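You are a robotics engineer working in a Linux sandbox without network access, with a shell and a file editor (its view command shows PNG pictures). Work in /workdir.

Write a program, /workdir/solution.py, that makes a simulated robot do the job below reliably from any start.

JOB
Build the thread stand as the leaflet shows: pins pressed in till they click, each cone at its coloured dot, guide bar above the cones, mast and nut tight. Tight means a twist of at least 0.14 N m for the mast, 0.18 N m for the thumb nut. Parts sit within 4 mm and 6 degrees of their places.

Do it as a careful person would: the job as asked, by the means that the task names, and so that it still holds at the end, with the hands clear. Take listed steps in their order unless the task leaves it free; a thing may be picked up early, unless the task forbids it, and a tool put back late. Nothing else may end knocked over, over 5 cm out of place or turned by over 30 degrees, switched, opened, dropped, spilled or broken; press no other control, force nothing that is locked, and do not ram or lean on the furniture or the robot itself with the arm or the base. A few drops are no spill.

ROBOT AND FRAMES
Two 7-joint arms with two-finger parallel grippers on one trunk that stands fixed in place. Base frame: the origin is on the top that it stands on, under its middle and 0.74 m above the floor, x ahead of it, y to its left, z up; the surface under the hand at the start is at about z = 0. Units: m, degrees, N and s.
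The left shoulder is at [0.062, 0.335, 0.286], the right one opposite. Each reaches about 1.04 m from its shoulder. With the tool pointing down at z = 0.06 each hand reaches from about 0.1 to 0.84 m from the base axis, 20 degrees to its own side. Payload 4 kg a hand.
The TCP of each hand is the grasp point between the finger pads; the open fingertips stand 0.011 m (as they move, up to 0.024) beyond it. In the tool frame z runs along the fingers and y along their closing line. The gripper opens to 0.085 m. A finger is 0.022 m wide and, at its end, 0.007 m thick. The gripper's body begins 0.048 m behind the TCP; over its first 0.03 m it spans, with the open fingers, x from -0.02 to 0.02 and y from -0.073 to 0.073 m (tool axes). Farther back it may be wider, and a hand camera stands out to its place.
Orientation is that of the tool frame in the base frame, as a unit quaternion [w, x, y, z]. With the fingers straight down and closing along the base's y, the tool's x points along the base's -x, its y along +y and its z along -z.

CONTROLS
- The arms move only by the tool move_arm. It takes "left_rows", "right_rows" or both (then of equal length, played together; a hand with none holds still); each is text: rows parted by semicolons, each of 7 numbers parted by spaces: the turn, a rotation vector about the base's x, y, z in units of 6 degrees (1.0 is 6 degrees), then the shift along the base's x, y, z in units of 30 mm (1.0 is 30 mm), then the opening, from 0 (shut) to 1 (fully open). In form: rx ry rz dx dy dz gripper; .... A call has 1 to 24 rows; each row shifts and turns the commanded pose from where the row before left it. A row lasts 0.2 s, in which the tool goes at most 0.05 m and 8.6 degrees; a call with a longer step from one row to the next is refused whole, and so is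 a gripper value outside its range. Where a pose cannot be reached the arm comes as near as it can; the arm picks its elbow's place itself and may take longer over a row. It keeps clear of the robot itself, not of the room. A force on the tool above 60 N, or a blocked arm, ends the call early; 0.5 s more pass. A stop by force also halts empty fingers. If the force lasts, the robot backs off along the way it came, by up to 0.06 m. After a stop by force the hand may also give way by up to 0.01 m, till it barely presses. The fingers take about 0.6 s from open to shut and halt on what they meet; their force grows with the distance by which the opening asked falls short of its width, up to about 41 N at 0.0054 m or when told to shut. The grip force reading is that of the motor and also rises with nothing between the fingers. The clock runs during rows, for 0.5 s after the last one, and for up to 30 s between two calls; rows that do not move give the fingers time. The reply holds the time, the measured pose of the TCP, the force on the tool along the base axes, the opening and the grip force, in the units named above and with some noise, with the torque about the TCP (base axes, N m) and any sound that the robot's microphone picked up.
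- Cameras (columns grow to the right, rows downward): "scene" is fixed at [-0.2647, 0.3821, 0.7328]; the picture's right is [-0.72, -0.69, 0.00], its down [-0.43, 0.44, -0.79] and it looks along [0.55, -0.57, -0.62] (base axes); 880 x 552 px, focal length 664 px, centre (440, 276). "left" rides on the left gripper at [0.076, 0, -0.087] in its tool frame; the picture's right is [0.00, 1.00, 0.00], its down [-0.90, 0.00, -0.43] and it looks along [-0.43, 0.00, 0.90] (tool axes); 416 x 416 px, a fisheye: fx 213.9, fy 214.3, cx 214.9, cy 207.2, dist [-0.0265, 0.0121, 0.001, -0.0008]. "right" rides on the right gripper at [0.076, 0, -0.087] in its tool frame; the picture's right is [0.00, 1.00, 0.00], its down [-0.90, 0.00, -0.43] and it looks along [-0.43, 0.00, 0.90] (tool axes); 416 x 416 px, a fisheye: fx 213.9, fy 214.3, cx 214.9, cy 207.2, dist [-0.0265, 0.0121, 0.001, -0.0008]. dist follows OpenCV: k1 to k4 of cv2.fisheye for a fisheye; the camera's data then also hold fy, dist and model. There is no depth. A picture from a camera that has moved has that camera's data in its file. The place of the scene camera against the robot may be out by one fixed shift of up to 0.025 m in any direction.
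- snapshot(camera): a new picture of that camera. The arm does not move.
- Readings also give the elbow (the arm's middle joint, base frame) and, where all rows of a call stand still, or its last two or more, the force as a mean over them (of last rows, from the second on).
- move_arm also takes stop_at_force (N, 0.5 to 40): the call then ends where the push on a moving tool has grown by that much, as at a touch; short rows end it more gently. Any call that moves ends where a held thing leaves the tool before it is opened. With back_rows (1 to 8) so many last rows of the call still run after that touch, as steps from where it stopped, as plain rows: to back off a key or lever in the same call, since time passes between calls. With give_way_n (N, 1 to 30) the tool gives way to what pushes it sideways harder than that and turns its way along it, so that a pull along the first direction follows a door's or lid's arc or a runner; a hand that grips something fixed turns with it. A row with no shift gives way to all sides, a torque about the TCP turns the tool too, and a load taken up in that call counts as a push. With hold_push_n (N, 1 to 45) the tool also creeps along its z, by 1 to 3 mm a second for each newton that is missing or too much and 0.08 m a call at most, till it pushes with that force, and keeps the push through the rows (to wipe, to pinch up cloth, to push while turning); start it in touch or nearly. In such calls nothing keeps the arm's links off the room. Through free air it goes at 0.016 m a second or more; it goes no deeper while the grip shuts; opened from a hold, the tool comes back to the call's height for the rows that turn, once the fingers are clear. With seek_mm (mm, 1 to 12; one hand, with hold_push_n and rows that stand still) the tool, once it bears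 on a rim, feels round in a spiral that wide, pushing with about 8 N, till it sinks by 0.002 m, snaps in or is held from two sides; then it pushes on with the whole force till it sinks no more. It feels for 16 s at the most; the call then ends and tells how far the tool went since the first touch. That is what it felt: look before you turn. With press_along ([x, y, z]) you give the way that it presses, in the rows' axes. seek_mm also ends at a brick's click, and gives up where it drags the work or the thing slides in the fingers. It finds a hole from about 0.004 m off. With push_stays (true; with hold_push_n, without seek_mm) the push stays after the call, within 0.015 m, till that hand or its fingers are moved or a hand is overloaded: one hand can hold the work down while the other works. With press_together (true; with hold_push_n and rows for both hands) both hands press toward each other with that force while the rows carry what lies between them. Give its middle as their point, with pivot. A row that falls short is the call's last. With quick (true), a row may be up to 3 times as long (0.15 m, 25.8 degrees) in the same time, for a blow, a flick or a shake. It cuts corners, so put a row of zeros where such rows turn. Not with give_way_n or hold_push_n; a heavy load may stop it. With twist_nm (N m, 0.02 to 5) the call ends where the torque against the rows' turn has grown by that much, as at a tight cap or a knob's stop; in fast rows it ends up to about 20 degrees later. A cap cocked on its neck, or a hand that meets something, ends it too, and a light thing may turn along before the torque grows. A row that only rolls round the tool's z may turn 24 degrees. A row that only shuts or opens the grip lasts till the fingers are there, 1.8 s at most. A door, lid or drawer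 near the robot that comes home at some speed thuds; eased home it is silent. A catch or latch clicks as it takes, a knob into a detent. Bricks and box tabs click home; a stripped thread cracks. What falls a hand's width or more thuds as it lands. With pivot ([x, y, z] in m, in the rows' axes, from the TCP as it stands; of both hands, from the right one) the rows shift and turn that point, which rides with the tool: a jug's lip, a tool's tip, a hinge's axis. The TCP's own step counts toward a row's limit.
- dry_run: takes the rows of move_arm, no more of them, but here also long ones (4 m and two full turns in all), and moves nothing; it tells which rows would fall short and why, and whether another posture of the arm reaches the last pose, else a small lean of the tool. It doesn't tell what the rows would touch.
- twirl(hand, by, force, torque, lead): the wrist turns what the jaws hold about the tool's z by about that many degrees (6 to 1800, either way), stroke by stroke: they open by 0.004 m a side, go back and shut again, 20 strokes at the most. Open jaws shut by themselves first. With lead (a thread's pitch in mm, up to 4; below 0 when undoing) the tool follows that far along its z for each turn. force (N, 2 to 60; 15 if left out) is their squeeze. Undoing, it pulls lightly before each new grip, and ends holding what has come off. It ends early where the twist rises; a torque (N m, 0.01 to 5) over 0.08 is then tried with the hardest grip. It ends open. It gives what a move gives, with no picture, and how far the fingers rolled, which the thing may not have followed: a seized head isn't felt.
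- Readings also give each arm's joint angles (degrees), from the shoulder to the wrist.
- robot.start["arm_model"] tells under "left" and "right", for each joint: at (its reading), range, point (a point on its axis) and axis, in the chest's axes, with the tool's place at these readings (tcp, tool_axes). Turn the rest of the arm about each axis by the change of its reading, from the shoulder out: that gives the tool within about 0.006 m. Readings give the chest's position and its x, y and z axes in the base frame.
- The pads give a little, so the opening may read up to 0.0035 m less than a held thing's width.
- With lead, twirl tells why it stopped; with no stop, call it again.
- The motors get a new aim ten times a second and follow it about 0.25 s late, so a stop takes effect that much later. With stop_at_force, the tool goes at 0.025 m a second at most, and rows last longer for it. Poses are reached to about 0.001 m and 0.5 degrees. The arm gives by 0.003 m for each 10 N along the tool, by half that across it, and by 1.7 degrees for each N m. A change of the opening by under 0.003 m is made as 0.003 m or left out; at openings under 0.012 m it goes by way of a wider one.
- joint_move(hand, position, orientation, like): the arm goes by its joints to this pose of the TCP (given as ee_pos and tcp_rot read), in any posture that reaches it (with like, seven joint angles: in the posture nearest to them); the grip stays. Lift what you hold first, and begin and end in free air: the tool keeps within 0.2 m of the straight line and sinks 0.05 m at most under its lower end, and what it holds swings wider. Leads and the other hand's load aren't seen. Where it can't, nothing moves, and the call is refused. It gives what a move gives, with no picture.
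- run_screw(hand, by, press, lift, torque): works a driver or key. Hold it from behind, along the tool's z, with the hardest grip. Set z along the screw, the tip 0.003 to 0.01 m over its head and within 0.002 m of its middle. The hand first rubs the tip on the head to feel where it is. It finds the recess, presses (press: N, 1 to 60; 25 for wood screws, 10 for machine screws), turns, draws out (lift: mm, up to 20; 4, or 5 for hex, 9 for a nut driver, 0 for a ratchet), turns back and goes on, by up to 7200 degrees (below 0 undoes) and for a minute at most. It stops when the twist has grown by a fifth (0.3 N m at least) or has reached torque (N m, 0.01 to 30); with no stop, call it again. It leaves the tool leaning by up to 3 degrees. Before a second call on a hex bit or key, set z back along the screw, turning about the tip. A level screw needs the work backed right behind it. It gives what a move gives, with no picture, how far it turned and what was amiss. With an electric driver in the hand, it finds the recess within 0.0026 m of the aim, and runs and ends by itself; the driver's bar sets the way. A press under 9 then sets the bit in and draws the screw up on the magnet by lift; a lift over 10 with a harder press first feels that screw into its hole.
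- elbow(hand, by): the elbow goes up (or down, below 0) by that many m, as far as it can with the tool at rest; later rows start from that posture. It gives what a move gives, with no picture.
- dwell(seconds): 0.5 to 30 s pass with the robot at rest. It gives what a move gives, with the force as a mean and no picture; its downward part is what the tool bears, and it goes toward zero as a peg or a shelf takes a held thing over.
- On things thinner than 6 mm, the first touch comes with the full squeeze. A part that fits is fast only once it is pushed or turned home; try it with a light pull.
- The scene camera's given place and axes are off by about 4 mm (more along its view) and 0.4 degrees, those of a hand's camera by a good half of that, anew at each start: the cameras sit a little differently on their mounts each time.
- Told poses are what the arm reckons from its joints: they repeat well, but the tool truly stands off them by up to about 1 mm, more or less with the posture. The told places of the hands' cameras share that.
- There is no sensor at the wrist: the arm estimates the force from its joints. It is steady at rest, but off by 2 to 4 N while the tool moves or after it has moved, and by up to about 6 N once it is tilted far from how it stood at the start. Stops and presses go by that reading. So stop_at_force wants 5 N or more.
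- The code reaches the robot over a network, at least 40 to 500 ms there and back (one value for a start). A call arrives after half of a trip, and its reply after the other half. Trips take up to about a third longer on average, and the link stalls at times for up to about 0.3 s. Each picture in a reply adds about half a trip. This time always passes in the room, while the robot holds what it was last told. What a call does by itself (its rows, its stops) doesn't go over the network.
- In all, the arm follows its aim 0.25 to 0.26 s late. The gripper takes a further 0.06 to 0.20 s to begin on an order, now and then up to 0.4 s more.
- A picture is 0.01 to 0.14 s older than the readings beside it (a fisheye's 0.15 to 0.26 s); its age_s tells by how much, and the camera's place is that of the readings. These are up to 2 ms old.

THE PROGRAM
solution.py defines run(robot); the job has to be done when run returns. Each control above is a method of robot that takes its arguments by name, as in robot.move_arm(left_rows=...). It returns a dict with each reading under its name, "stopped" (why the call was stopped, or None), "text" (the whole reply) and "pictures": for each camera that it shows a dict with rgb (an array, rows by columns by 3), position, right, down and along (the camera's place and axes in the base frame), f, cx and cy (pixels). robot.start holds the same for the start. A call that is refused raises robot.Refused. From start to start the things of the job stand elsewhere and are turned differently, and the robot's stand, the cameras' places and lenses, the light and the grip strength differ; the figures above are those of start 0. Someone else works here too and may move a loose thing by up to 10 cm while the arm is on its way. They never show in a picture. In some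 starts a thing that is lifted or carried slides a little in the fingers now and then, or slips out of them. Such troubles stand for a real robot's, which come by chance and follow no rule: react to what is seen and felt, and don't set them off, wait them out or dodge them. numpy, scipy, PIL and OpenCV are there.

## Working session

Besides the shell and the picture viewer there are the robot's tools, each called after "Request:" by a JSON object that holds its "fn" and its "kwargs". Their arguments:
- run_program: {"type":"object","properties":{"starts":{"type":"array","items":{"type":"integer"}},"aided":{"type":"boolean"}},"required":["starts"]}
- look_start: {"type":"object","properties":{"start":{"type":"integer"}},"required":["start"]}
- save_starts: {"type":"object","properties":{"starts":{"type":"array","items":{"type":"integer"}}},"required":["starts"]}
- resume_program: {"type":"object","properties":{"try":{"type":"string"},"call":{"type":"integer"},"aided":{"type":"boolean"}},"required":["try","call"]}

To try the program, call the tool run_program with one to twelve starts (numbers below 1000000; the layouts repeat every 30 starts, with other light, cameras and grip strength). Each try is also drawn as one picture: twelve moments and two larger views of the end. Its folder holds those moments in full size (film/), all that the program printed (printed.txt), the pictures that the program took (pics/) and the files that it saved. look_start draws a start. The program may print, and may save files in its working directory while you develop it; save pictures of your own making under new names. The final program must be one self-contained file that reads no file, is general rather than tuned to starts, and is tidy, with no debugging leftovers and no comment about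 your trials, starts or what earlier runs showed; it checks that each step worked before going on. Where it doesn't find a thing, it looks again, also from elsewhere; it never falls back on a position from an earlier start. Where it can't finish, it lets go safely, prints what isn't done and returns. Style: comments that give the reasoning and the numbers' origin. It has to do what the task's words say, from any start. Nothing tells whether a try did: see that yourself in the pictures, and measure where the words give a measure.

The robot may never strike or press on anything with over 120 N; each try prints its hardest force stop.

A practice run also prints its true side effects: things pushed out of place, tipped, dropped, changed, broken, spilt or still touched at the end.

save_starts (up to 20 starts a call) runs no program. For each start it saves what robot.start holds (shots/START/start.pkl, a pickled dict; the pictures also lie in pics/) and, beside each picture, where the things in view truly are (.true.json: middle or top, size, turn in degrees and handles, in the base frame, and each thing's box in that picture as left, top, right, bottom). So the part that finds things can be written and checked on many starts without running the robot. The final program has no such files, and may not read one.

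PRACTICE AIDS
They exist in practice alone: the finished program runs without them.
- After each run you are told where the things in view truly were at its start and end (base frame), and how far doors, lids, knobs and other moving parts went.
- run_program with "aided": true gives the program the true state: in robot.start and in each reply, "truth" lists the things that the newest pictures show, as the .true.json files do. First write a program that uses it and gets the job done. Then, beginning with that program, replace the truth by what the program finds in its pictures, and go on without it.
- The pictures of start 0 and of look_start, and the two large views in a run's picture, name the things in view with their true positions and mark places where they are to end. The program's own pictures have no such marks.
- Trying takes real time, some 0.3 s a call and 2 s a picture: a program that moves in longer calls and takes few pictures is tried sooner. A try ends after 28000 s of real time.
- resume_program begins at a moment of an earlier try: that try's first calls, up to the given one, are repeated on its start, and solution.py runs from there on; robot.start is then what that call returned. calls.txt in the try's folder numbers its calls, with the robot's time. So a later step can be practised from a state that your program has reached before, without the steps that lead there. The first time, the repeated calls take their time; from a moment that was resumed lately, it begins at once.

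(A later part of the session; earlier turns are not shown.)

Request:
{"fn": "run_program", "kwargs": {"starts": [61,62,63,64,65,66,67,68,69,70], "aided": true}}

```text
start 61: the program ran to its end; ended at 2023 s after 886 calls; force stops 0; side effects: none; picture: runs/020_start61/film.png
truly, at the start (base frame, m): thread stand base middle [0.319, -0.148, 0.015], turned -92.0 degrees; cone seat middle [0.188, -0.051, 0.007], turned -6.0 degrees; thread cone middle [0.386, -0.502, 0.031], turned -105.0 degrees; spool cap middle [0.246, 0.165, 0.008], turned -150.0 degrees; cone seat middle [0.17, 0.088, 0.007], turned -108.0 degrees; thread cone middle [0.198, -0.297, 0.031], turned 161.0 degrees; spool cap middle [0.259, 0.048, 0.008], turned 161.0 degrees; cone seat middle [0.124, -0.133, 0.007], turned 103.0 degrees; thread cone middle [0.462, -0.341, 0.031], turned -93.0 degrees; spool cap middle [0.327, 0.16, 0.008], turned -165.0 degrees; cone seat middle [0.204, -0.138, 0.007], turned -137.0 degrees; thread cone middle [0.287, -0.408, 0.031], turned 20.0 degrees; spool cap middle [0.175, 0.161, 0.008], turned 7.0 degrees; guide bar middle [0.396, -0.206, 0.006], turned 89.0 degrees; mast middle [0.457, -0.268, 0.098], turned 177.0 degrees; spool pin middle [0.458, -0.017, 0.053], turned -178.0 degrees
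truly, at the end (base frame, m): thread stand base middle [0.319, -0.148, 0.015], turned -92.0 degrees; cone seat middle [0.323, -0.027, 0.023], turned 34.0 degrees; thread cone middle [0.323, -0.026, 0.06], turned -40.0 degrees; spool cap middle [0.246, 0.165, 0.008], turned -150.0 degrees; cone seat middle [0.17, 0.088, 0.007], turned -108.0 degrees; thread cone middle [0.321, -0.097, 0.06], turned -25.0 degrees; spool cap middle [0.321, -0.098, 0.099], turned 148.0 degrees; cone seat middle [0.321, -0.097, 0.023], turned 95.0 degrees; thread cone middle [0.462, -0.341, 0.031], turned -93.0 degrees; spool cap middle [0.327, 0.16, 0.008], turned -165.0 degrees; cone seat middle [0.204, -0.138, 0.007], turned -137.0 degrees; thread cone middle [0.287, -0.408, 0.031], turned 20.0 degrees; spool cap middle [0.323, -0.026, 0.099], turned -21.0 degrees; guide bar middle [0.318, -0.148, 0.172], turned 97.0 degrees; mast middle [0.319, -0.148, 0.102], turned -160.0 degrees; spool pin middle [0.321, -0.097, 0.065], turned 169.0 degrees
pin at socket 2: faked
yellow cone at socket 2: the part slipped out of the fingers
cap at socket 2: the part slipped out of the fingers
cap at socket 1: the part slipped out of the fingers
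bar: it is not on its place
bar: no loose bar is in view
bar: no loose bar is in view
bar: no loose bar is in view
bar: no loose bar is in view
bar: no loose bar is in view
FAILED the bar failed 6 times

start 62: the program ran to its end; ended at 3741 s after 1613 calls; force stops 0; side effects: none; picture: runs/020_start62/film.png
truly, at the start (base frame, m): thread stand base middle [0.213, 0.019, 0.015], turned 64.0 degrees; cone seat middle [0.236, 0.251, 0.007], turned -97.0 degrees; thread cone middle [0.253, -0.409, 0.031], turned -120.0 degrees; spool cap middle [0.467, 0.329, 0.008], turned -134.0 degrees; cone seat middle [0.332, 0.236, 0.007], turned 143.0 degrees; thread cone middle [0.286, -0.188, 0.031], turned -112.0 degrees; spool cap middle [0.422, 0.249, 0.008], turned 20.0 degrees; cone seat middle [0.328, 0.316, 0.007], turned 26.0 degrees; thread cone middle [0.42, -0.27, 0.031], turned 125.0 degrees; spool cap middle [0.166, 0.37, 0.008], turned -9.0 degrees; cone seat middle [0.09, 0.234, 0.007], turned -16.0 degrees; thread cone middle [0.21, -0.227, 0.031], turned -15.0 degrees; spool cap middle [0.365, 0.158, 0.008], turned 54.0 degrees; guide bar middle [0.382, -0.088, 0.006], turned -89.0 degrees; mast middle [0.448, -0.157, 0.098], turned 173.0 degrees; spool pin middle [0.439, 0.153, 0.053], turned -167.0 degrees
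truly, at the end (base frame, m): thread stand base middle [0.213, 0.018, 0.015], turned 64.0 degrees; cone seat middle [0.236, 0.064, 0.023], turned -62.0 degrees; thread cone middle [0.253, -0.409, 0.031], turned -120.0 degrees; spool cap middle [0.478, 0.324, 0.008], turned -176.0 degrees; cone seat middle [0.19, -0.029, 0.023], turned -65.0 degrees; thread cone middle [0.231, -0.24, 0.018], turned -25.0 degrees; spool cap middle [0.236, 0.064, 0.099], turned -55.0 degrees; cone seat middle [0.328, 0.316, 0.007], turned 26.0 degrees; thread cone middle [0.235, 0.065, 0.06], turned 166.0 degrees; spool cap middle [0.166, 0.37, 0.008], turned -9.0 degrees; cone seat middle [0.09, 0.234, 0.007], turned -16.0 degrees; thread cone middle [0.193, -0.234, 0.031], turned -38.0 degrees; spool cap middle [0.375, 0.158, 0.008], turned -29.0 degrees; guide bar middle [0.212, 0.018, 0.172], turned -107.0 degrees; mast middle [0.213, 0.018, 0.102], turned 160.0 degrees; spool pin middle [0.19, -0.029, 0.065], turned -138.0 degrees
mast: faked
pin at socket 2: faked
seat at socket 2: the part slipped out of the fingers
yellow cone at socket 2: the part slipped out of the fingers
yellow cone at socket 2: the part slipped out of the fingers
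yellow cone at socket 2: the part slipped out of the fingers
yellow cone at socket 2: no hand gets at the cone
yellow cone at socket 2: no hand gets at the cone
yellow cone at socket 2: no hand gets at the cone
FAILED the yellow cone at socket 2 failed 6 times
green cone at socket 3: the part slipped out of the fingers
cap at socket 2: the part slipped out of the fingers
cap at socket 2: it does not go on
cap at socket 2: it does not go on
cap at socket 2: it does not go on
cap at socket 2: it does not go on
cap at socket 2: it does not go on
FAILED the cap at socket 2 failed 6 times
cap at socket 3: the part slipped out of the fingers
bar: it is not on its place
bar: the bar is no longer where it was
bar: the bar is no longer where it was
bar: the bar is no longer where it was
bar: the bar is no longer where it was
bar: the bar is no longer where it was
FAILED the bar failed 6 times

start 63: the program ran to its end; ended at 2129 s after 971 calls; force stops 0; side effects: none; picture: runs/020_start63/film.png
truly, at the start (base frame, m): thread stand base middle [0.299, -0.194, 0.015], turned -96.0 degrees; cone seat middle [0.397, 0.043, 0.007], turned 90.0 degrees; thread cone middle [0.34, -0.64, 0.031], turned 124.0 degrees; spool cap middle [0.263, 0.057, 0.008], turned -157.0 degrees; cone seat middle [0.179, 0.097, 0.007], turned 172.0 degrees; thread cone middle [0.146, -0.319, 0.031], turned 101.0 degrees; spool cap middle [0.167, -0.083, 0.008], turned 41.0 degrees; cone seat middle [0.163, 0.021, 0.007], turned 25.0 degrees; thread cone middle [0.347, -0.485, 0.031], turned -130.0 degrees; spool cap middle [0.305, 0.132, 0.008], turned -16.0 degrees; cone seat middle [0.145, 0.177, 0.007], turned 76.0 degrees; thread cone middle [0.244, -0.596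, 0.031], turned 8.0 degrees; spool cap middle [0.183, -0.224, 0.008], turned -4.0 degrees; guide bar middle [0.382, -0.27, 0.006], turned -90.0 degrees; mast middle [0.443, -0.36, 0.098], turned 173.0 degrees; spool pin middle [0.452, -0.097, 0.053], turned -174.0 degrees
truly, at the end (base frame, m): thread stand base middle [0.299, -0.195, 0.015], turned -96.0 degrees; cone seat middle [0.312, -0.072, 0.023], turned 59.0 degrees; thread cone middle [0.312, -0.072, 0.06], turned -155.0 degrees; spool cap middle [0.253, 0.044, 0.011], turned 52.0 degrees; cone seat middle [0.181, 0.096, 0.007], turned 173.0 degrees; thread cone middle [0.146, -0.319, 0.031], turned 101.0 degrees; spool cap middle [0.312, -0.072, 0.099], turned 76.0 degrees; cone seat middle [0.163, 0.021, 0.007], turned 25.0 degrees; thread cone middle [0.347, -0.485, 0.031], turned -130.0 degrees; spool cap middle [0.305, 0.132, 0.008], turned -16.0 degrees; cone seat middle [0.286, -0.315, 0.023], turned 82.0 degrees; thread cone middle [0.287, -0.317, 0.06], turned 8.0 degrees; spool cap middle [0.288, -0.317, 0.099], turned -2.0 degrees; guide bar middle [0.298, -0.195, 0.172], turned 64.0 degrees; mast middle [0.299, -0.195, 0.102], turned 174.0 degrees; spool pin middle [0.452, -0.097, 0.053], turned -174.0 degrees
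pin at socket 1: faked
seat at socket 1: the part slipped out of the fingers
seat at socket 4: the base is not where it was
red cone at socket 1: the part slipped out of the fingers
cap at socket 1: the part slipped out of the fingers
cap at socket 4: the part slipped out of the fingers
bar: it is not on its place
bar: no hand gets at the bar
bar: no hand gets at the bar
bar: no hand gets at the bar
bar: no hand gets at the bar
bar: no hand gets at the bar
FAILED the bar failed 6 times

start 64: the program ran to its end; ended at 784 s after 332 calls; force stops 0; side effects: none; picture: runs/020_start64/film.png
truly, at the start (base frame, m): thread stand base middle [0.245, 0.111, 0.015], turned 107.0 degrees; cone seat middle [0.31, 0.317, 0.007], turned -97.0 degrees; thread cone middle [0.377, -0.288, 0.031], turned -45.0 degrees; spool cap middle [0.466, 0.422, 0.008], turned 154.0 degrees; cone seat middle [0.232, 0.408, 0.007], turned -90.0 degrees; thread cone middle [0.366, -0.109, 0.031], turned -68.0 degrees; spool cap middle [0.45, 0.332, 0.008], turned 19.0 degrees; cone seat middle [0.309, 0.413, 0.007], turned -94.0 degrees; thread cone middle [0.41, -0.189, 0.031], turned 150.0 degrees; spool cap middle [0.12, 0.413, 0.008], turned 96.0 degrees; cone seat middle [0.181, 0.326, 0.007], turned -4.0 degrees; thread cone middle [0.134, -0.162, 0.031], turned -103.0 degrees; spool cap middle [0.379, 0.277, 0.008], turned -164.0 degrees; guide bar middle [0.386, 0.072, 0.006], turned -85.0 degrees; mast middle [0.468, -0.045, 0.098], turned 165.0 degrees; spool pin middle [0.479, 0.202, 0.053], turned 170.0 degrees
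truly, at the end (base frame, m): thread stand base middle [0.245, 0.111, 0.015], turned 107.0 degrees; cone seat middle [0.31, 0.317, 0.007], turned -97.0 degrees; thread cone middle [0.377, -0.288, 0.031], turned -45.0 degrees; spool cap middle [0.466, 0.422, 0.008], turned 154.0 degrees; cone seat middle [0.232, 0.408, 0.007], turned -90.0 degrees; thread cone middle [0.366, -0.109, 0.031], turned -68.0 degrees; spool cap middle [0.45, 0.332, 0.008], turned 19.0 degrees; cone seat middle [0.309, 0.413, 0.007], turned -94.0 degrees; thread cone middle [0.41, -0.189, 0.031], turned 150.0 degrees; spool cap middle [0.12, 0.413, 0.008], turned 96.0 degrees; cone seat middle [0.181, 0.326, 0.007], turned -4.0 degrees; thread cone middle [0.134, -0.162, 0.031], turned -103.0 degrees; spool cap middle [0.379, 0.277, 0.008], turned -164.0 degrees; guide bar middle [0.388, 0.072, 0.006], turned -86.0 degrees; mast middle [0.497, 0.007, 0.086], turned 168.0 degrees; spool pin middle [0.479, 0.202, 0.053], turned 170.0 degrees
mast: the part slipped out of the fingers
mast: the fingers did not close on the mast
mast: the fingers did not close on the mast
mast: the fingers did not close on the mast
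mast: the fingers did not close on the mast
mast: the left arm finds no clear way
FAILED the mast failed 6 times

start 65: the program ran to its end; ended at 448 s after 202 calls; force stops 0; side effects: none; picture: runs/020_start65/film.png
truly, at the start (base frame, m): thread stand base middle [0.291, -0.18, 0.015], turned -98.0 degrees; cone seat middle [0.095, 0.194, 0.007], turned 110.0 degrees; thread cone middle [0.373, -0.597, 0.031], turned -125.0 degrees; spool cap middle [0.477, 0.118, 0.008], turned 49.0 degrees; cone seat middle [0.267, 0.08, 0.007], turned 103.0 degrees; thread cone middle [0.161, -0.32, 0.031], turned -49.0 degrees; spool cap middle [0.154, -0.217, 0.008], turned -176.0 degrees; cone seat middle [0.148, 0.109, 0.007], turned -63.0 degrees; thread cone middle [0.277, -0.415, 0.031], turned 65.0 degrees; spool cap middle [0.193, -0.064, 0.008], turned 7.0 degrees; cone seat middle [0.365, 0.119, 0.007], turned 64.0 degrees; thread cone middle [0.416, -0.515, 0.031], turned -107.0 degrees; spool cap middle [0.355, 0.026, 0.008], turned -33.0 degrees; guide bar middle [0.383, -0.259, 0.006], turned -91.0 degrees; mast middle [0.447, -0.354, 0.098], turned 176.0 degrees; spool pin middle [0.446, -0.097, 0.053], turned -177.0 degrees
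truly, at the end (base frame, m): thread stand base middle [0.291, -0.18, 0.015], turned -98.0 degrees; cone seat middle [0.095, 0.194, 0.007], turned 110.0 degrees; thread cone middle [0.373, -0.597, 0.031], turned -125.0 degrees; spool cap middle [0.477, 0.118, 0.008], turned 49.0 degrees; cone seat middle [0.267, 0.08, 0.007], turned 103.0 degrees; thread cone middle [0.161, -0.32, 0.031], turned -49.0 degrees; spool cap middle [0.154, -0.217, 0.008], turned -176.0 degrees; cone seat middle [0.148, 0.109, 0.007], turned -63.0 degrees; thread cone middle [0.277, -0.415, 0.031], turned 65.0 degrees; spool cap middle [0.193, -0.064, 0.008], turned 7.0 degrees; cone seat middle [0.365, 0.119, 0.007], turned 64.0 degrees; thread cone middle [0.416, -0.515, 0.031], turned -107.0 degrees; spool cap middle [0.355, 0.026, 0.008], turned -33.0 degrees; guide bar middle [0.384, -0.259, 0.006], turned -92.0 degrees; mast middle [0.416, -0.302, 0.086], turned -167.0 degrees; spool pin middle [0.446, -0.097, 0.053], turned -177.0 degrees
mast: the part slipped out of the fingers
mast: the fingers did not close on the mast
mast: the left arm finds no clear way
mast: the left arm finds no clear way
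mast: the left arm finds no clear way
mast: the left arm finds no clear way
FAILED the mast failed 6 times

start 66: the program ran to its end; ended at 867 s after 340 calls; force stops 0; side effects: none; picture: runs/020_start66/film.png
truly, at the start (base frame, m): thread stand base middle [0.292, -0.185, 0.015], turned -88.0 degrees; cone seat middle [0.235, 0.048, 0.007], turned 65.0 degrees; thread cone middle [0.427, -0.633, 0.031], turned 131.0 degrees; spool cap middle [0.226, 0.117, 0.008], turned -49.0 degrees; cone seat middle [0.168, -0.239, 0.007], turned 146.0 degrees; thread cone middle [0.187, -0.373, 0.031], turned -162.0 degrees; spool cap middle [0.098, -0.068, 0.008], turned -94.0 degrees; cone seat middle [0.145, 0.09, 0.007], turned 13.0 degrees; thread cone middle [0.394, -0.461, 0.031], turned -7.0 degrees; spool cap middle [0.337, 0.058, 0.008], turned 39.0 degrees; cone seat middle [0.454, 0.114, 0.007], turned 55.0 degrees; thread cone middle [0.247, -0.489, 0.031], turned 156.0 degrees; spool cap middle [0.388, -0.073, 0.008], turned -119.0 degrees; guide bar middle [0.377, -0.274, 0.006], turned -89.0 degrees; mast middle [0.444, -0.328, 0.098], turned -178.0 degrees; spool pin middle [0.475, -0.093, 0.053], turned -179.0 degrees
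truly, at the end (base frame, m): thread stand base middle [0.292, -0.185, 0.015], turned -88.0 degrees; cone seat middle [0.235, 0.048, 0.007], turned 65.0 degrees; thread cone middle [0.427, -0.633, 0.031], turned 131.0 degrees; spool cap middle [0.226, 0.117, 0.008], turned -49.0 degrees; cone seat middle [0.168, -0.239, 0.007], turned 146.0 degrees; spool cap middle [0.098, -0.068, 0.008], turned -94.0 degrees; cone seat middle [0.145, 0.09, 0.007], turned 13.0 degrees; thread cone middle [0.394, -0.461, 0.031], turned -7.0 degrees; spool cap middle [0.337, 0.058, 0.008], turned 39.0 degrees; cone seat middle [0.454, 0.114, 0.007], turned 55.0 degrees; thread cone middle [0.247, -0.489, 0.031], turned 156.0 degrees; spool cap middle [0.388, -0.073, 0.008], turned -119.0 degrees; guide bar middle [0.377, -0.274, 0.006], turned -89.0 degrees; mast middle [0.502, -0.343, 0.086], turned -164.0 degrees; spool pin middle [0.475, -0.093, 0.053], turned -179.0 degrees; spool pin middle [0.476, -0.143, 0.053], turned -179.0 degrees
mast: the part slipped out of the fingers
mast: the fingers did not close on the mast
mast: the fingers did not close on the mast
mast: no hand gets at the mast
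mast: the fingers did not close on the mast
mast: the fingers did not close on the mast
FAILED the mast failed 6 times

start 67: the program ran to its end; ended at 3950 s after 1484 calls; force stops 0; side effects: none; picture: runs/020_start67/film.png
truly, at the start (base frame, m): thread stand base middle [0.178, 0.008, 0.015], turned -94.0 degrees; cone seat middle [0.157, 0.257, 0.007], turned -27.0 degrees; thread cone middle [0.31, -0.412, 0.031], turned -23.0 degrees; spool cap middle [0.289, -0.05, 0.008], turned 96.0 degrees; cone seat middle [0.443, 0.286, 0.007], turned 54.0 degrees; thread cone middle [0.314, -0.16, 0.031], turned 77.0 degrees; spool cap middle [0.182, 0.319, 0.008], turned -179.0 degrees; cone seat middle [0.318, 0.142, 0.007], turned -27.0 degrees; thread cone middle [0.317, -0.252, 0.031], turned 176.0 degrees; spool cap middle [0.457, 0.186, 0.008], turned -96.0 degrees; cone seat middle [0.369, 0.311, 0.007], turned 4.0 degrees; thread cone middle [0.196, -0.25, 0.031], turned -69.0 degrees; spool cap middle [0.251, 0.229, 0.008], turned 130.0 degrees; guide bar middle [0.373, -0.055, 0.006], turned 89.0 degrees; mast middle [0.451, -0.173, 0.098], turned -176.0 degrees; spool pin middle [0.443, 0.099, 0.053], turned 176.0 degrees
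truly, at the end (base frame, m): thread stand base middle [0.178, 0.008, 0.015], turned -94.0 degrees; cone seat middle [0.187, 0.13, 0.023], turned -2.0 degrees; thread cone middle [0.355, -0.673, 0.018], turned -4.0 degrees; spool cap middle [0.298, -0.044, 0.008], turned 117.0 degrees; cone seat middle [0.443, 0.286, 0.007], turned 54.0 degrees; thread cone middle [0.314, -0.16, 0.031], turned 77.0 degrees; spool cap middle [0.182, 0.319, 0.008], turned -179.0 degrees; cone seat middle [0.175, -0.044, 0.023], turned 22.0 degrees; thread cone middle [0.318, -0.304, 0.018], turned -166.0 degrees; spool cap middle [0.468, 0.241, 0.011], turned 3.0 degrees; cone seat middle [0.369, 0.311, 0.007], turned 4.0 degrees; thread cone middle [0.196, -0.25, 0.031], turned -69.0 degrees; spool cap middle [0.251, 0.229, 0.008], turned 130.0 degrees; guide bar middle [0.178, 0.009, 0.172], turned -32.0 degrees; mast middle [0.178, 0.008, 0.102], turned -178.0 degrees; spool pin middle [0.443, 0.099, 0.053], turned 176.0 degrees
mast: faked
pin at socket 1: faked
seat at socket 1: the part slipped out of the fingers
red cone at socket 1: the part slipped out of the fingers
red cone at socket 1: the right arm finds no clear way
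red cone at socket 1: the right arm finds no clear way
red cone at socket 1: the left arm finds no clear way
red cone at socket 1: the left arm finds no clear way
red cone at socket 1: the left arm finds no clear way
FAILED the red cone at socket 1 failed 6 times
green cone at socket 3: the part slipped out of the fingers
green cone at socket 3: the left arm finds no clear way
green cone at socket 3: the left arm finds no clear way
green cone at socket 3: the right arm finds no clear way
green cone at socket 3: the right arm finds no clear way
green cone at socket 3: the left arm finds no clear way
FAILED the green cone at socket 3 failed 6 times
cap at socket 1: the part slipped out of the fingers
cap at socket 1: the left arm finds no clear way
cap at socket 1: the left arm finds no clear way
cap at socket 1: the left arm finds no clear way
cap at socket 1: the right arm finds no clear way
cap at socket 1: the right arm finds no clear way
FAILED the cap at socket 1 failed 6 times
cap at socket 3: the part slipped out of the fingers
cap at socket 3: the left arm finds no clear way
cap at socket 3: the left arm finds no clear way
cap at socket 3: the left arm finds no clear way
cap at socket 3: the left arm finds no clear way
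cap at socket 3: the left arm finds no clear way
FAILED the cap at socket 3 failed 6 times
bar: it is not on its place
bar: the left arm finds no clear way
bar: the left arm finds no clear way
bar: the left arm finds no clear way
bar: the right arm finds no clear way
bar: the right arm finds no clear way
FAILED the bar failed 6 times

start 68: the program ran to its end; ended at 3449 s after 1368 calls; force stops 0; side effects: none; picture: runs/020_start68/film.png
truly, at the start (base frame, m): thread stand base middle [0.253, -0.173, 0.015], turned -88.0 degrees; cone seat middle [0.182, 0.028, 0.007], turned -90.0 degrees; thread cone middle [0.382, -0.547, 0.031], turned 34.0 degrees; spool cap middle [0.377, 0.071, 0.008], turned 4.0 degrees; cone seat middle [0.223, 0.112, 0.007], turned -139.0 degrees; thread cone middle [0.244, -0.398, 0.031], turned -40.0 degrees; spool cap middle [0.054, 0.083, 0.008], turned 17.0 degrees; cone seat middle [0.312, 0.033, 0.007], turned 164.0 degrees; thread cone middle [0.272, -0.491, 0.031], turned -83.0 degrees; spool cap middle [0.095, -0.161, 0.008], turned -130.0 degrees; cone seat middle [0.009, -0.114, 0.007], turned 130.0 degrees; thread cone middle [0.141, -0.451, 0.031], turned -175.0 degrees; spool cap middle [0.154, -0.132, 0.008], turned 146.0 degrees; guide bar middle [0.332, -0.246, 0.006], turned -92.0 degrees; mast middle [0.401, -0.333, 0.098], turned -178.0 degrees; spool pin middle [0.421, -0.104, 0.053], turned -179.0 degrees
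truly, at the end (base frame, m): thread stand base middle [0.253, -0.173, 0.015], turned -88.0 degrees; cone seat middle [0.248, -0.05, 0.023], turned -108.0 degrees; thread cone middle [0.249, -0.05, 0.06], turned 51.0 degrees; spool cap middle [0.254, -0.224, 0.099], turned -40.0 degrees; cone seat middle [0.144, 0.152, 0.007], turned -129.0 degrees; thread cone middle [0.244, -0.398, 0.031], turned -40.0 degrees; spool cap middle [0.054, 0.083, 0.008], turned 17.0 degrees; cone seat middle [0.256, -0.225, 0.023], turned -170.0 degrees; thread cone middle [0.254, -0.225, 0.06], turned 157.0 degrees; spool cap middle [0.095, -0.161, 0.008], turned -130.0 degrees; cone seat middle [0.009, -0.114, 0.007], turned 130.0 degrees; thread cone middle [0.141, -0.451, 0.031], turned -175.0 degrees; spool cap middle [0.248, -0.051, 0.099], turned -165.0 degrees; guide bar middle [0.253, -0.173, 0.172], turned -88.0 degrees; mast middle [0.253, -0.173, 0.102], turned -92.0 degrees; spool pin middle [0.248, -0.051, 0.064], turned 131.0 degrees
mast: faked
pin at socket 3: faked
seat at socket 3: the seat is no longer where it was
seat at socket 3: the part slipped out of the fingers
seat at socket 3: the part slipped out of the fingers
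seat at socket 1: the base is not where it was
green cone at socket 3: the part slipped out of the fingers
green cone at socket 3: the part slipped out of the fingers
red cone at socket 1: the part slipped out of the fingers
red cone at socket 1: the fingers met something on their way down
cap at socket 3: the part slipped out of the fingers
cap at socket 1: the part slipped out of the fingers
bar: the part slipped out of the fingers
bar: the part slipped out of the fingers
nut: the part slipped out of the fingers

start 69: the program ran to its end; ended at 781 s after 330 calls; force stops 0; side effects: none; picture: runs/020_start69/film.png
truly, at the start (base frame, m): thread stand base middle [0.297, -0.188, 0.015], turned -89.0 degrees; cone seat middle [0.113, 0.106, 0.007], turned -146.0 degrees; thread cone middle [0.368, -0.486, 0.031], turned 91.0 degrees; spool cap middle [0.101, -0.025, 0.008], turned -144.0 degrees; cone seat middle [0.237, 0.092, 0.007], turned -103.0 degrees; thread cone middle [0.303, -0.387, 0.031], turned -88.0 degrees; spool cap middle [0.421, 0.043, 0.008], turned -139.0 degrees; cone seat middle [0.264, 0.016, 0.007], turned -154.0 degrees; thread cone middle [0.434, -0.443, 0.031], turned -118.0 degrees; spool cap middle [0.189, -0.271, 0.008], turned -149.0 degrees; cone seat middle [0.196, -0.146, 0.007], turned 25.0 degrees; thread cone middle [0.183, -0.5, 0.031], turned -53.0 degrees; spool cap middle [0.319, 0.126, 0.008], turned 53.0 degrees; guide bar middle [0.382, -0.27, 0.006], turned -90.0 degrees; mast middle [0.459, -0.325, 0.098], turned -179.0 degrees; spool pin middle [0.453, -0.083, 0.053], turned 174.0 degrees
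truly, at the end (base frame, m): thread stand base middle [0.297, -0.188, 0.015], turned -89.0 degrees; cone seat middle [0.113, 0.106, 0.007], turned -146.0 degrees; thread cone middle [0.368, -0.486, 0.031], turned 91.0 degrees; spool cap middle [0.101, -0.025, 0.008], turned -144.0 degrees; cone seat middle [0.237, 0.092, 0.007], turned -103.0 degrees; thread cone middle [0.303, -0.387, 0.031], turned -88.0 degrees; spool cap middle [0.421, 0.043, 0.008], turned -139.0 degrees; cone seat middle [0.264, 0.016, 0.007], turned -154.0 degrees; thread cone middle [0.434, -0.443, 0.031], turned -118.0 degrees; spool cap middle [0.189, -0.271, 0.008], turned -149.0 degrees; cone seat middle [0.196, -0.146, 0.007], turned 25.0 degrees; thread cone middle [0.183, -0.5, 0.031], turned -53.0 degrees; spool cap middle [0.319, 0.126, 0.008], turned 53.0 degrees; guide bar middle [0.382, -0.27, 0.006], turned -89.0 degrees; mast middle [0.489, -0.273, 0.086], turned -166.0 degrees; spool pin middle [0.453, -0.083, 0.053], turned 174.0 degrees
mast: the part slipped out of the fingers
mast: the fingers did not close on the mast
mast: the fingers did not close on the mast
mast: the fingers did not close on the mast
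mast: no hand gets at the mast
mast: no hand gets at the mast
FAILED the mast failed 6 times

start 70: the program ran to its end; ended at 1526 s after 505 calls; force stops 0; side effects: none; picture: runs/020_start70/film.png
truly, at the start (base frame, m): thread stand base middle [0.245, -0.135, 0.015], turned -90.0 degrees; cone seat middle [0.182, 0.079, 0.007], turned -97.0 degrees; thread cone middle [0.199, -0.523, 0.031], turned 57.0 degrees; spool cap middle [0.316, 0.179, 0.008], turned 155.0 degrees; cone seat middle [0.112, 0.026, 0.007], turned 174.0 degrees; thread cone middle [0.144, -0.297, 0.031], turned -107.0 degrees; spool cap middle [0.256, 0.058, 0.008], turned -176.0 degrees; cone seat middle [0.062, 0.129, 0.007], turned -175.0 degrees; thread cone middle [0.334, -0.423, 0.031], turned 9.0 degrees; spool cap middle [0.326, 0.007, 0.008], turned -178.0 degrees; cone seat middle [0.24, 0.181, 0.007], turned 141.0 degrees; thread cone middle [0.104, -0.433, 0.031], turned -57.0 degrees; spool cap middle [0.118, -0.073, 0.008], turned 123.0 degrees; guide bar middle [0.334, -0.24, 0.006], turned -90.0 degrees; mast middle [0.408, -0.256, 0.098], turned 171.0 degrees; spool pin middle [0.429, 0.012, 0.053], turned 171.0 degrees
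truly, at the end (base frame, m): thread stand base middle [0.245, -0.135, 0.015], turned -90.0 degrees; cone seat middle [0.182, 0.079, 0.007], turned -97.0 degrees; thread cone middle [0.199, -0.523, 0.031], turned 57.0 degrees; spool cap middle [0.316, 0.179, 0.008], turned 155.0 degrees; cone seat middle [0.112, 0.026, 0.007], turned 174.0 degrees; thread cone middle [0.144, -0.297, 0.031], turned -107.0 degrees; spool cap middle [0.256, 0.058, 0.008], turned -176.0 degrees; cone seat middle [0.062, 0.129, 0.007], turned -175.0 degrees; thread cone middle [0.334, -0.423, 0.031], turned 9.0 degrees; spool cap middle [0.326, 0.007, 0.008], turned -178.0 degrees; cone seat middle [0.24, 0.181, 0.007], turned 141.0 degrees; spool cap middle [0.118, -0.073, 0.008], turned 123.0 degrees; guide bar middle [0.334, -0.24, 0.006], turned -90.0 degrees; mast middle [0.245, -0.135, 0.102], turned -146.0 degrees; spool pin middle [0.429, 0.012, 0.053], turned 171.0 degrees; spool pin middle [0.212, -0.056, 0.02], turned 121.0 degrees
mast: the part slipped out of the fingers
mast: the fingers did not close on the mast
mast: the fingers did not close on the mast
pin at socket 2: the part slipped out of the fingers
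pin at socket 2: the part slipped out of the fingers
pin at socket 2: the left arm finds no clear way
pin at socket 2: the left arm finds no clear way
pin at socket 2: the left arm finds no clear way
pin at socket 2: the left arm finds no clear way
FAILED the pin at socket 2 failed 6 times
```

```bash
cd /workdir; python3 st.py '020_start6[2378]' | cut -c1-170 | grep -v 'touches\|slide -\?0'
```

```text
020_start62 
   mast: #104 p024 note FAULT astray
   mast: #104 p024 TROUBLE faked
   mast: #117 p025 note down 0.012 0 [0.8 1.3 1.5]
   pin at 2: #218 p040 note FAULT astray
   pin at 2: #218 p040 TROUBLE faked
   pin at 2: #228 p041 note down 0.0048 0 [ 1.6  0.4 -0.4]
   pin at 3: #316 p055 note FAULT nopress
   pin at 3: no click
   pin at 3: #329 p055 note pressed True 0.015 True [ 0.5 -0.4  8. ]
   seat at 2: #342 p056 note FAULT drop [0.3308 0.2363 0.1211]
   seat at 2: #345 p056 TROUBLE the part slipped out of the fingers
   seat at 2: #384 p068 note inspect seat 0.66072345 [0.3162 0.2395 0.0065] 0 0
   yellow cone at 2: #459 p077 TROUBLE the part slipped out of the fingers
   yellow cone at 2: #501 p089 note inspect cone 0.743464 [ 0.2858 -0.19    0.031 ] 0 0
   yellow cone at 2: #512 p090 TROUBLE the part slipped out of the fingers
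   yellow cone at 2: #551 p102 note inspect cone 0.6606993 [ 0.2883 -0.1923  0.031 ] 0 0
   yellow cone at 2: #563 p103 note FAULT drop [ 0.2883 -0.193   0.1563]
   yellow cone at 2: #566 p103 TROUBLE the part slipped out of the fingers
   yellow cone at 2: #605 p115 note inspect cone 0.6080794 [ 0.23   -0.2415  0.019 ] 95 -112
   yellow cone at 2: #615 p118 note inspect cone 0.40819016 [ 0.192 -0.234  0.031] 0 0
   yellow cone at 2: #615 p118 TROUBLE no hand gets at the cone
   yellow cone at 2: #651 p130 note inspect cone 0.628311 [ 0.2303 -0.2417  0.019 ] 95 -112
   yellow cone at 2: #651 p130 TROUBLE no hand gets at the cone
   yellow cone at 2: #687 p142 note inspect cone 0.6599476 [ 0.231  -0.2412  0.019 ] 95 -110
   yellow cone at 2: #687 p142 TROUBLE no hand gets at the cone
   yellow cone at 2: #688 p143 note FAILED the yellow cone at socket 2 failed 6 times
   green cone at 3: #701 p144 note FAULT drop [ 0.4201 -0.2703  0.1114]
   green cone at 3: #704 p144 TROUBLE the part slipped out of the fingers
   green cone at 3: #741 p156 note inspect cone 0.61010164 [ 0.2302 -0.2413  0.019 ] 95 -112
   green cone at 3: #750 p159 note inspect cone 0.77520967 [ 0.3008 -0.2835  0.019 ] 95 146
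   green cone at 3: #750 p159 note relay 82 left lean -20 65 upright 75 to [ 0.3752 -0.386   0.2644]
   green cone at 3: #765 p160 note down 0.0025 10 [2.3 0.5 0.4]
   green cone at 3: #779 p163 note inspect cone 0.76990557 [ 0.3753 -0.3902  0.031 ] 0 0
   cap at 2: #823 p168 note FAULT drop [0.3658 0.1572 0.1604]
   cap at 2: #826 p168 TROUBLE the part slipped out of the fingers
   cap at 2: #866 p180 note inspect cone 0.61104554 [ 0.23   -0.2415  0.019 ] 95 -112
   cap at 2: #877 p183 note inspect cap 0.4845439 [0.373  0.1568 0.008 ] 0 0
   cap at 2: #901 p186 TROUBLE it does not go on
   cap at 2: #909 p187 note down -0.0035 0 [ 0.2  0.  -1.1]
   cap at 2: #950 p198 note inspect cone 0.60507196 [ 0.2298 -0.2412  0.019 ] 95 -112
   cap at 2: #961 p201 note inspect cap 0.5213225 [0.4207 0.248  0.008 ] 0 0
   cap at 2: #985 p204 TROUBLE it does not go on
   cap at 2: #993 p205 note down -0.0004 0 [ 0.3  0.2 -1.1]
   cap at 2: #1032 p216 note inspect cone 0.6704993 [ 0.2307 -0.2413  0.019 ] 95 -112
   cap at 2: #1042 p219 note inspect cap 0.48218855 [0.3735 0.156  0.008 ] 0 0
   cap at 2: #1066 p222 TROUBLE it does not go on
   cap at 2: #1074 p223 note down 0.0002 0 [ 2.6  0.2 -0.4]
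   cap at 2: #1115 p234 note inspect cone 0.59313625 [ 0.2302 -0.241   0.019 ] 95 -112
   cap at 2: #1125 p237 note inspect cap 0.5025055 [0.3735 0.1572 0.008 ] 0 0
   cap at 2: #1146 p240 TROUBLE it does not go on
   cap at 2: #1154 p241 note down -0.0001 0 [ 0.8 -1.5  0.1]
   cap at 2: #1193 p252 note inspect cone 0.66512483 [ 0.2307 -0.2417  0.019 ] 95 -112
   cap at 2: #1203 p255 note inspect cap 0.48802885 [0.3743 0.1552 0.008 ] 0 0
   cap at 2: #1227 p258 TROUBLE it does not go on
   cap at 2: #1228 p259 note FAILED the cap at socket 2 failed 6 times
   cap at 2: #1235 p259 note down -0.0 0 [ 0.8  0.2 -0.4]
   cap at 3: #1252 p260 note FAULT drop [0.4667 0.3278 0.1116]
   cap at 3: #1255 p260 TROUBLE the part slipped out of the fingers
   cap at 3: #1293 p272 note inspect cone 0.66528195 [ 0.2303 -0.2413  0.019 ] 95 -112
   cap at 3: #1303 p275 note inspect cap 0.5274338 [0.4773 0.3213 0.008 ] 0 0
   cap at 3: #1313 p278 note inspect cap 0.50081235 [0.4198 0.2455 0.008 ] 0 0
   bar: #1369 p285 note FAULT skew 9
   bar: #1388 p289 TROUBLE it is not on its place
   bar: #1424 p301 note inspect cone 0.5905189 [ 0.2303 -0.2415  0.019 ] 95 -112
   bar: #1431 p302 TROUBLE the bar is no longer where it was
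   bar: #1468 p314 note inspect cone 0.61363345 [ 0.2305 -0.2415  0.019 ] 95 -110
   bar: #1475 p315 TROUBLE the bar is no longer where it was
   bar: #1514 p327 note inspect cone 0.6057521 [ 0.2298 -0.2415  0.019 ] 95 -112
   bar: #1521 p328 TROUBLE the bar is no longer where it was
   bar: #1559 p340 note inspect cone 0.60710907 [ 0.2307 -0.2412  0.019 ] 95 -112
   bar: #1566 p341 TROUBLE the bar is no longer where it was
   bar: #1603 p353 note inspect cone 0.64805305 [ 0.2307 -0.2418  0.019 ] 95 -112
   bar: #1610 p354 TROUBLE the bar is no longer where it was
   bar: #1611 p355 note FAILED the bar failed 6 times
020_start63 
   mast: #104 p024 note FAULT slide
   pin at 1: #159 p030 note FAULT astray
   pin at 1: #159 p030 TROUBLE faked
   pin at 1: #172 p031 note down 0.0051 0 [-1.  -1.4  0.3]
   pin at 4: #245 p043 note FAULT slide
   pin at 4: #265 p045 slide 5.804
   seat at 1: #291 p046 note FAULT drop [0.3981 0.0428 0.0883]
   seat at 1: #294 p046 TROUBLE the part slipped out of the fingers
   seat at 1: #333 p058 note inspect seat 0.6723325 [0.4012 0.0502 0.0065] 0 0
   seat at 4: #384 p065 TROUBLE the base is not where it was
   seat at 4: #393 p066 note down 0.0001 0 [ 1.2 -1.2  1.6]
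   seat at 4: #436 p077 note inspect seat 0.7100186 [0.1808 0.096  0.0065] 0 0
   red cone at 1: #477 p082 note FAULT drop [ 0.3404 -0.6397  0.0417]
   red cone at 1: #480 p082 TROUBLE the part slipped out of the fingers
   red cone at 1: #518 p094 note inspect cone 0.7034357 [ 0.3412 -0.64    0.031 ] 0 0
   cap at 1: #591 p103 note FAULT drop [0.2638 0.0571 0.1342]
   cap at 1: #594 p103 TROUBLE the part slipped out of the fingers
   cap at 1: #631 p115 note inspect cap 0.5528617 [0.2638 0.0567 0.008 ] 0 0
   cap at 4: #674 p120 note FAULT drop [0.2635 0.0567 0.0817]
   cap at 4: #677 p120 TROUBLE the part slipped out of the fingers
   cap at 4: #715 p132 note inspect cap 0.3546879 [0.2533 0.0473 0.0118] 117 133
   bar: #770 p139 note FAULT skew -9
   bar: #788 p143 TROUBLE it is not on its place
   bar: #825 p155 note inspect cap 0.3980337 [0.2527 0.0465 0.0118] 117 135
   bar: #825 p155 TROUBLE no hand gets at the bar
   bar: #860 p167 note inspect cap 0.35679683 [0.2527 0.0472 0.0118] 117 137
   bar: #860 p167 TROUBLE no hand gets at the bar
   bar: #896 p179 note inspect cap 0.33096066 [0.2532 0.0468 0.0118] 117 135
   bar: #896 p179 TROUBLE no hand gets at the bar
   bar: #933 p191 note inspect cap 0.39943013 [0.2523 0.0458 0.0118] 117 135
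   bar: #933 p191 TROUBLE no hand gets at the bar
   bar: #969 p203 note inspect cap 0.3597227 [0.253  0.0463 0.0118] 117 137
   bar: #969 p203 TROUBLE no hand gets at the bar
   bar: #970 p204 note FAILED the bar failed 6 times
020_start67 
   mast: #104 p024 note FAULT astray
   mast: #104 p024 TROUBLE faked
   mast: #114 p025 note down 0.0119 0 [0.4 0.5 1.5]
   pin at 1: #215 p040 note FAULT astray
   pin at 1: #215 p040 TROUBLE faked
   pin at 1: #228 p041 note down 0.0049 0 [-0.2  1.4  1.7]
   pin at 3: #304 p053 note FAULT slide
   seat at 1: #336 p056 note FAULT drop [0.3184 0.1411 0.0578]
   seat at 1: #339 p056 TROUBLE the part slipped out of the fingers
   seat at 1: #376 p068 note inspect seat 0.74934435 [0.3468 0.1448 0.0065] 0 0
   red cone at 1: #448 p077 note FAULT drop [ 0.3086 -0.4126  0.1792]
   red cone at 1: #451 p077 TROUBLE the part slipped out of the fingers
   red cone at 1: #480 p086 TROUBLE the right arm finds no clear way
   red cone at 1: #518 p096 TROUBLE the right arm finds no clear way
   red cone at 1: #543 p104 TROUBLE the left arm finds no clear way
   red cone at 1: #570 p113 TROUBLE the left arm finds no clear way
   red cone at 1: #597 p122 TROUBLE the left arm finds no clear way
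   red cone at 1: #598 p123 note FAILED the red cone at socket 1 failed 6 times
   green cone at 3: #611 p124 note FAULT drop [ 0.3179 -0.2538  0.0469]
   green cone at 3: #614 p124 TROUBLE the part slipped out of the fingers
   green cone at 3: #652 p136 note inspect cone 0.7544146 [ 0.3182 -0.3055  0.019 ] 95 -73
   green cone at 3: #652 p136 TROUBLE the left arm finds no clear way
   green cone at 3: #688 p148 note inspect cone 0.769675 [ 0.3183 -0.3052  0.019 ] 95 -73
   green cone at 3: #688 p148 TROUBLE the left arm finds no clear way
   green cone at 3: #724 p160 note inspect cone 0.78174156 [ 0.318  -0.3057  0.019 ] 95 -73
   green cone at 3: #730 p161 TROUBLE the right arm finds no clear way
   green cone at 3: #764 p172 note inspect cone 0.7600343 [ 0.3182 -0.3057  0.019 ] 95 -73
   green cone at 3: #765 p172 TROUBLE the right arm finds no clear way
   green cone at 3: #799 p183 note inspect cone 0.76062995 [ 0.3183 -0.3057  0.019 ] 95 -73
   green cone at 3: #810 p186 note inspect cone 0.077275805 [-0.0827  0.1195  0.019 ] 95 4
   green cone at 3: #820 p188 note inspect cone 0.13563192 [-0.0997 -0.0302  0.019 ] 95 -17
   green cone at 3: #820 p188 TROUBLE the left arm finds no clear way
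   green cone at 3: #821 p189 note FAILED the green cone at socket 3 failed 6 times
   cap at 1: #835 p190 note FAULT drop [ 0.2891 -0.0508  0.1065]
   cap at 1: #838 p190 TROUBLE the part slipped out of the fingers
   cap at 1: #875 p202 note inspect cone 0.770699 [ 0.3182 -0.3057  0.019 ] 95 -73
   cap at 1: #875 p202 TROUBLE the left arm finds no clear way
   cap at 1: #911 p214 note inspect cone 0.75761515 [ 0.3183 -0.3055  0.019 ] 95 -73
   cap at 1: #911 p214 TROUBLE the left arm finds no clear way
   cap at 1: #947 p226 note inspect cone 0.7621595 [ 0.3183 -0.3057  0.019 ] 95 -73
   cap at 1: #959 p229 note inspect cone 0.105296396 [-0.1008  0.1937  0.019 ] 95 17
   cap at 1: #967 p231 TROUBLE the left arm finds no clear way
   cap at 1: #1001 p242 note inspect cone 0.7624059 [ 0.3182 -0.3057  0.019 ] 95 -73
   cap at 1: #1002 p242 TROUBLE the right arm finds no clear way
   cap at 1: #1036 p253 note inspect cone 0.76205784 [ 0.318  -0.3058  0.019 ] 95 -73
   cap at 1: #1055 p255 TROUBLE the right arm finds no clear way
   cap at 1: #1055 p255 note FAILED the cap at socket 1 failed 6 times
   cap at 3: #1067 p256 note FAULT drop [0.4572 0.1858 0.1546]
   cap at 3: #1070 p256 TROUBLE the part slipped out of the fingers
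   cap at 3: #1108 p268 note inspect cone 0.77219415 [ 0.318  -0.3055  0.019 ] 95 -73
   cap at 3: #1120 p270 TROUBLE the left arm finds no clear way
   cap at 3: #1154 p281 note inspect cone 0.7636679 [ 0.3178 -0.3057  0.019 ] 95 -73
   cap at 3: #1169 p284 note inspect cone 0.003749648 [-0.053   0.1305  0.031 ] 0 0
   cap at 3: #1169 p284 TROUBLE the left arm finds no clear way
   cap at 3: #1206 p296 note inspect cone 0.7633223 [ 0.3183 -0.3053  0.019 ] 95 -73
   cap at 3: #1206 p296 TROUBLE the left arm finds no clear way
   cap at 3: #1242 p308 note inspect cone 0.7906279 [ 0.318  -0.3058  0.019 ] 95 -73
   cap at 3: #1242 p308 TROUBLE the left arm finds no clear way
   cap at 3: #1278 p320 note inspect cone 0.7578912 [ 0.318  -0.3053  0.019 ] 95 -73
   cap at 3: #1278 p320 TROUBLE the left arm finds no clear way
   cap at 3: #1279 p321 note FAILED the cap at socket 3 failed 6 times
   bar: #1305 p324 note FAULT skew -9
   bar: #1323 p328 TROUBLE it is not on its place
   bar: #1359 p340 note inspect cone 0.76209813 [ 0.3182 -0.3058  0.019 ] 95 -73
   bar: #1359 p340 TROUBLE the left arm finds no clear way
   bar: #1396 p352 note inspect cone 0.76085955 [ 0.318  -0.3055  0.019 ] 95 -73
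   bar: #1396 p352 TROUBLE the left arm finds no clear way
   bar: #1432 p364 note inspect cone 0.7694211 [ 0.3182 -0.3057  0.019 ] 95 -73
   bar: #1432 p364 TROUBLE the left arm finds no clear way
   bar: #1468 p376 note inspect cone 0.7646529 [ 0.3182 -0.3055  0.019 ] 95 -73
   bar: #1482 p379 note inspect cone 0.019448396 [-0.0537 -0.0177  0.031 ] 180 0
   bar: #1482 p379 TROUBLE the right arm finds no clear way
   bar: #1483 p380 TROUBLE the right arm finds no clear way
   bar: #1484 p381 note FAILED the bar failed 6 times
020_start68 
   mast: #104 p024 note FAULT astray
   mast: #104 p024 TROUBLE faked
   mast: #114 p025 note down 0.012 0 [0.7 0.3 0.9]
   pin at 3: #207 p039 note FAULT astray
   pin at 3: #207 p039 TROUBLE faked
   pin at 3: #220 p040 note down 0.0047 0 [ 1.2 -0.4  1.8]
   pin at 1: #304 p052 note FAULT slide
   pin at 1: #324 p054 slide 6.5588
   seat at 3: #346 p055 TROUBLE the seat is no longer where it was
   seat at 3: #385 p067 note inspect seat 0.7184078 [0.1397 0.1383 0.0065] 0 0
   seat at 3: #396 p068 TROUBLE the part slipped out of the fingers
   seat at 3: #437 p080 note inspect seat 0.68600607 [0.1442 0.1522 0.0065] 0 0
   seat at 3: #449 p081 note FAULT drop [0.3125 0.0324 0.1689]
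   seat at 3: #452 p081 TROUBLE the part slipped out of the fingers
   seat at 3: #489 p093 note inspect seat 0.72202235 [0.3152 0.0415 0.0065] 0 0
   seat at 1: #541 p100 TROUBLE the base is not where it was
   seat at 1: #549 p101 note down -0.0 0 [ 1.5 -1.4  1.7]
   seat at 1: #590 p112 note inspect seat 0.7470792 [0.1442 0.1517 0.0065] 0 0
   green cone at 3: #633 p117 note FAULT drop [ 0.2714 -0.4909  0.1615]
   green cone at 3: #636 p117 TROUBLE the part slipped out of the fingers
   green cone at 3: #675 p129 note inspect cone 0.6858711 [ 0.3933 -0.3975  0.019 ] 95 -154
   green cone at 3: #675 p129 note relay 267 right lean -10 65 upright 85 to [ 0.3578 -0.0109  0.2752]
   green cone at 3: #687 p130 TROUBLE the part slipped out of the fingers
   green cone at 3: #725 p142 note inspect cone 0.6928449 [0.3282 0.0563 0.031 ] 0 0
   red cone at 1: #769 p147 TROUBLE the part slipped out of the fingers
   red cone at 1: #809 p159 note inspect cone 0.6211243 [ 0.4285 -0.5755  0.019 ] 95 -38
   red cone at 1: #809 p159 note relay 319 right lean -10 65 upright 85 to [ 0.3432 -0.6394  0.2562]
   red cone at 1: #817 p160 TROUBLE the fingers met something on their way down
   red cone at 1: #855 p172 note inspect cone 0.6555654 [ 0.4287 -0.5758  0.019 ] 95 -38
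   red cone at 1: #855 p172 note relay 374 right lean -20 -20 upright -115 to [ 0.3568 -0.6273  0.2509]
   red cone at 1: #870 p173 note down 0.0003 95 [ 1.8 -1.6 -0.6]
   red cone at 1: #884 p176 note inspect cone 0.62075514 [ 0.3545 -0.636   0.019 ] 95 -110
   red cone at 1: #884 p176 note relay 62 right lean -30 65 upright 65 to [ 0.352  -0.0068  0.2617]
   red cone at 1: #900 p177 note down 0.0008 0 [-4.  -0.7  2. ]
   red cone at 1: #914 p180 note inspect cone 0.67267114 [ 0.3627 -0.0146  0.031 ] 0 0
   cap at 3: #959 p185 note FAULT drop [0.3771 0.0712 0.0932]
   cap at 3: #962 p185 TROUBLE the part slipped out of the fingers
   cap at 3: #1002 p197 note inspect cap 0.53691 [0.3772 0.0705 0.008 ] 0 0
   cap at 1: #1046 p202 note FAULT drop [ 0.1546 -0.1326  0.0404]
   cap at 1: #1049 p202 TROUBLE the part slipped out of the fingers
   cap at 1: #1088 p214 note inspect cap 0.53034574 [ 0.1592 -0.132   0.008 ] 0 0
   bar: #1131 p219 note FAULT drop [ 0.3324 -0.2466  0.0768]
   bar: #1134 p219 TROUBLE the part slipped out of the fingers
   bar: #1174 p229 TROUBLE the part slipped out of the fingers
   nut: #1247 p243 note FAULT drop [0.2966 0.1023 0.0871]
   nut: #1250 p243 TROUBLE the part slipped out of the fingers
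   nut: #1288 p255 note inspect nut 0.6465988 [0.2977 0.1032 0.008 ] 0 0
   nut: #1367 p266 note skew -0.5093 0.4094
```

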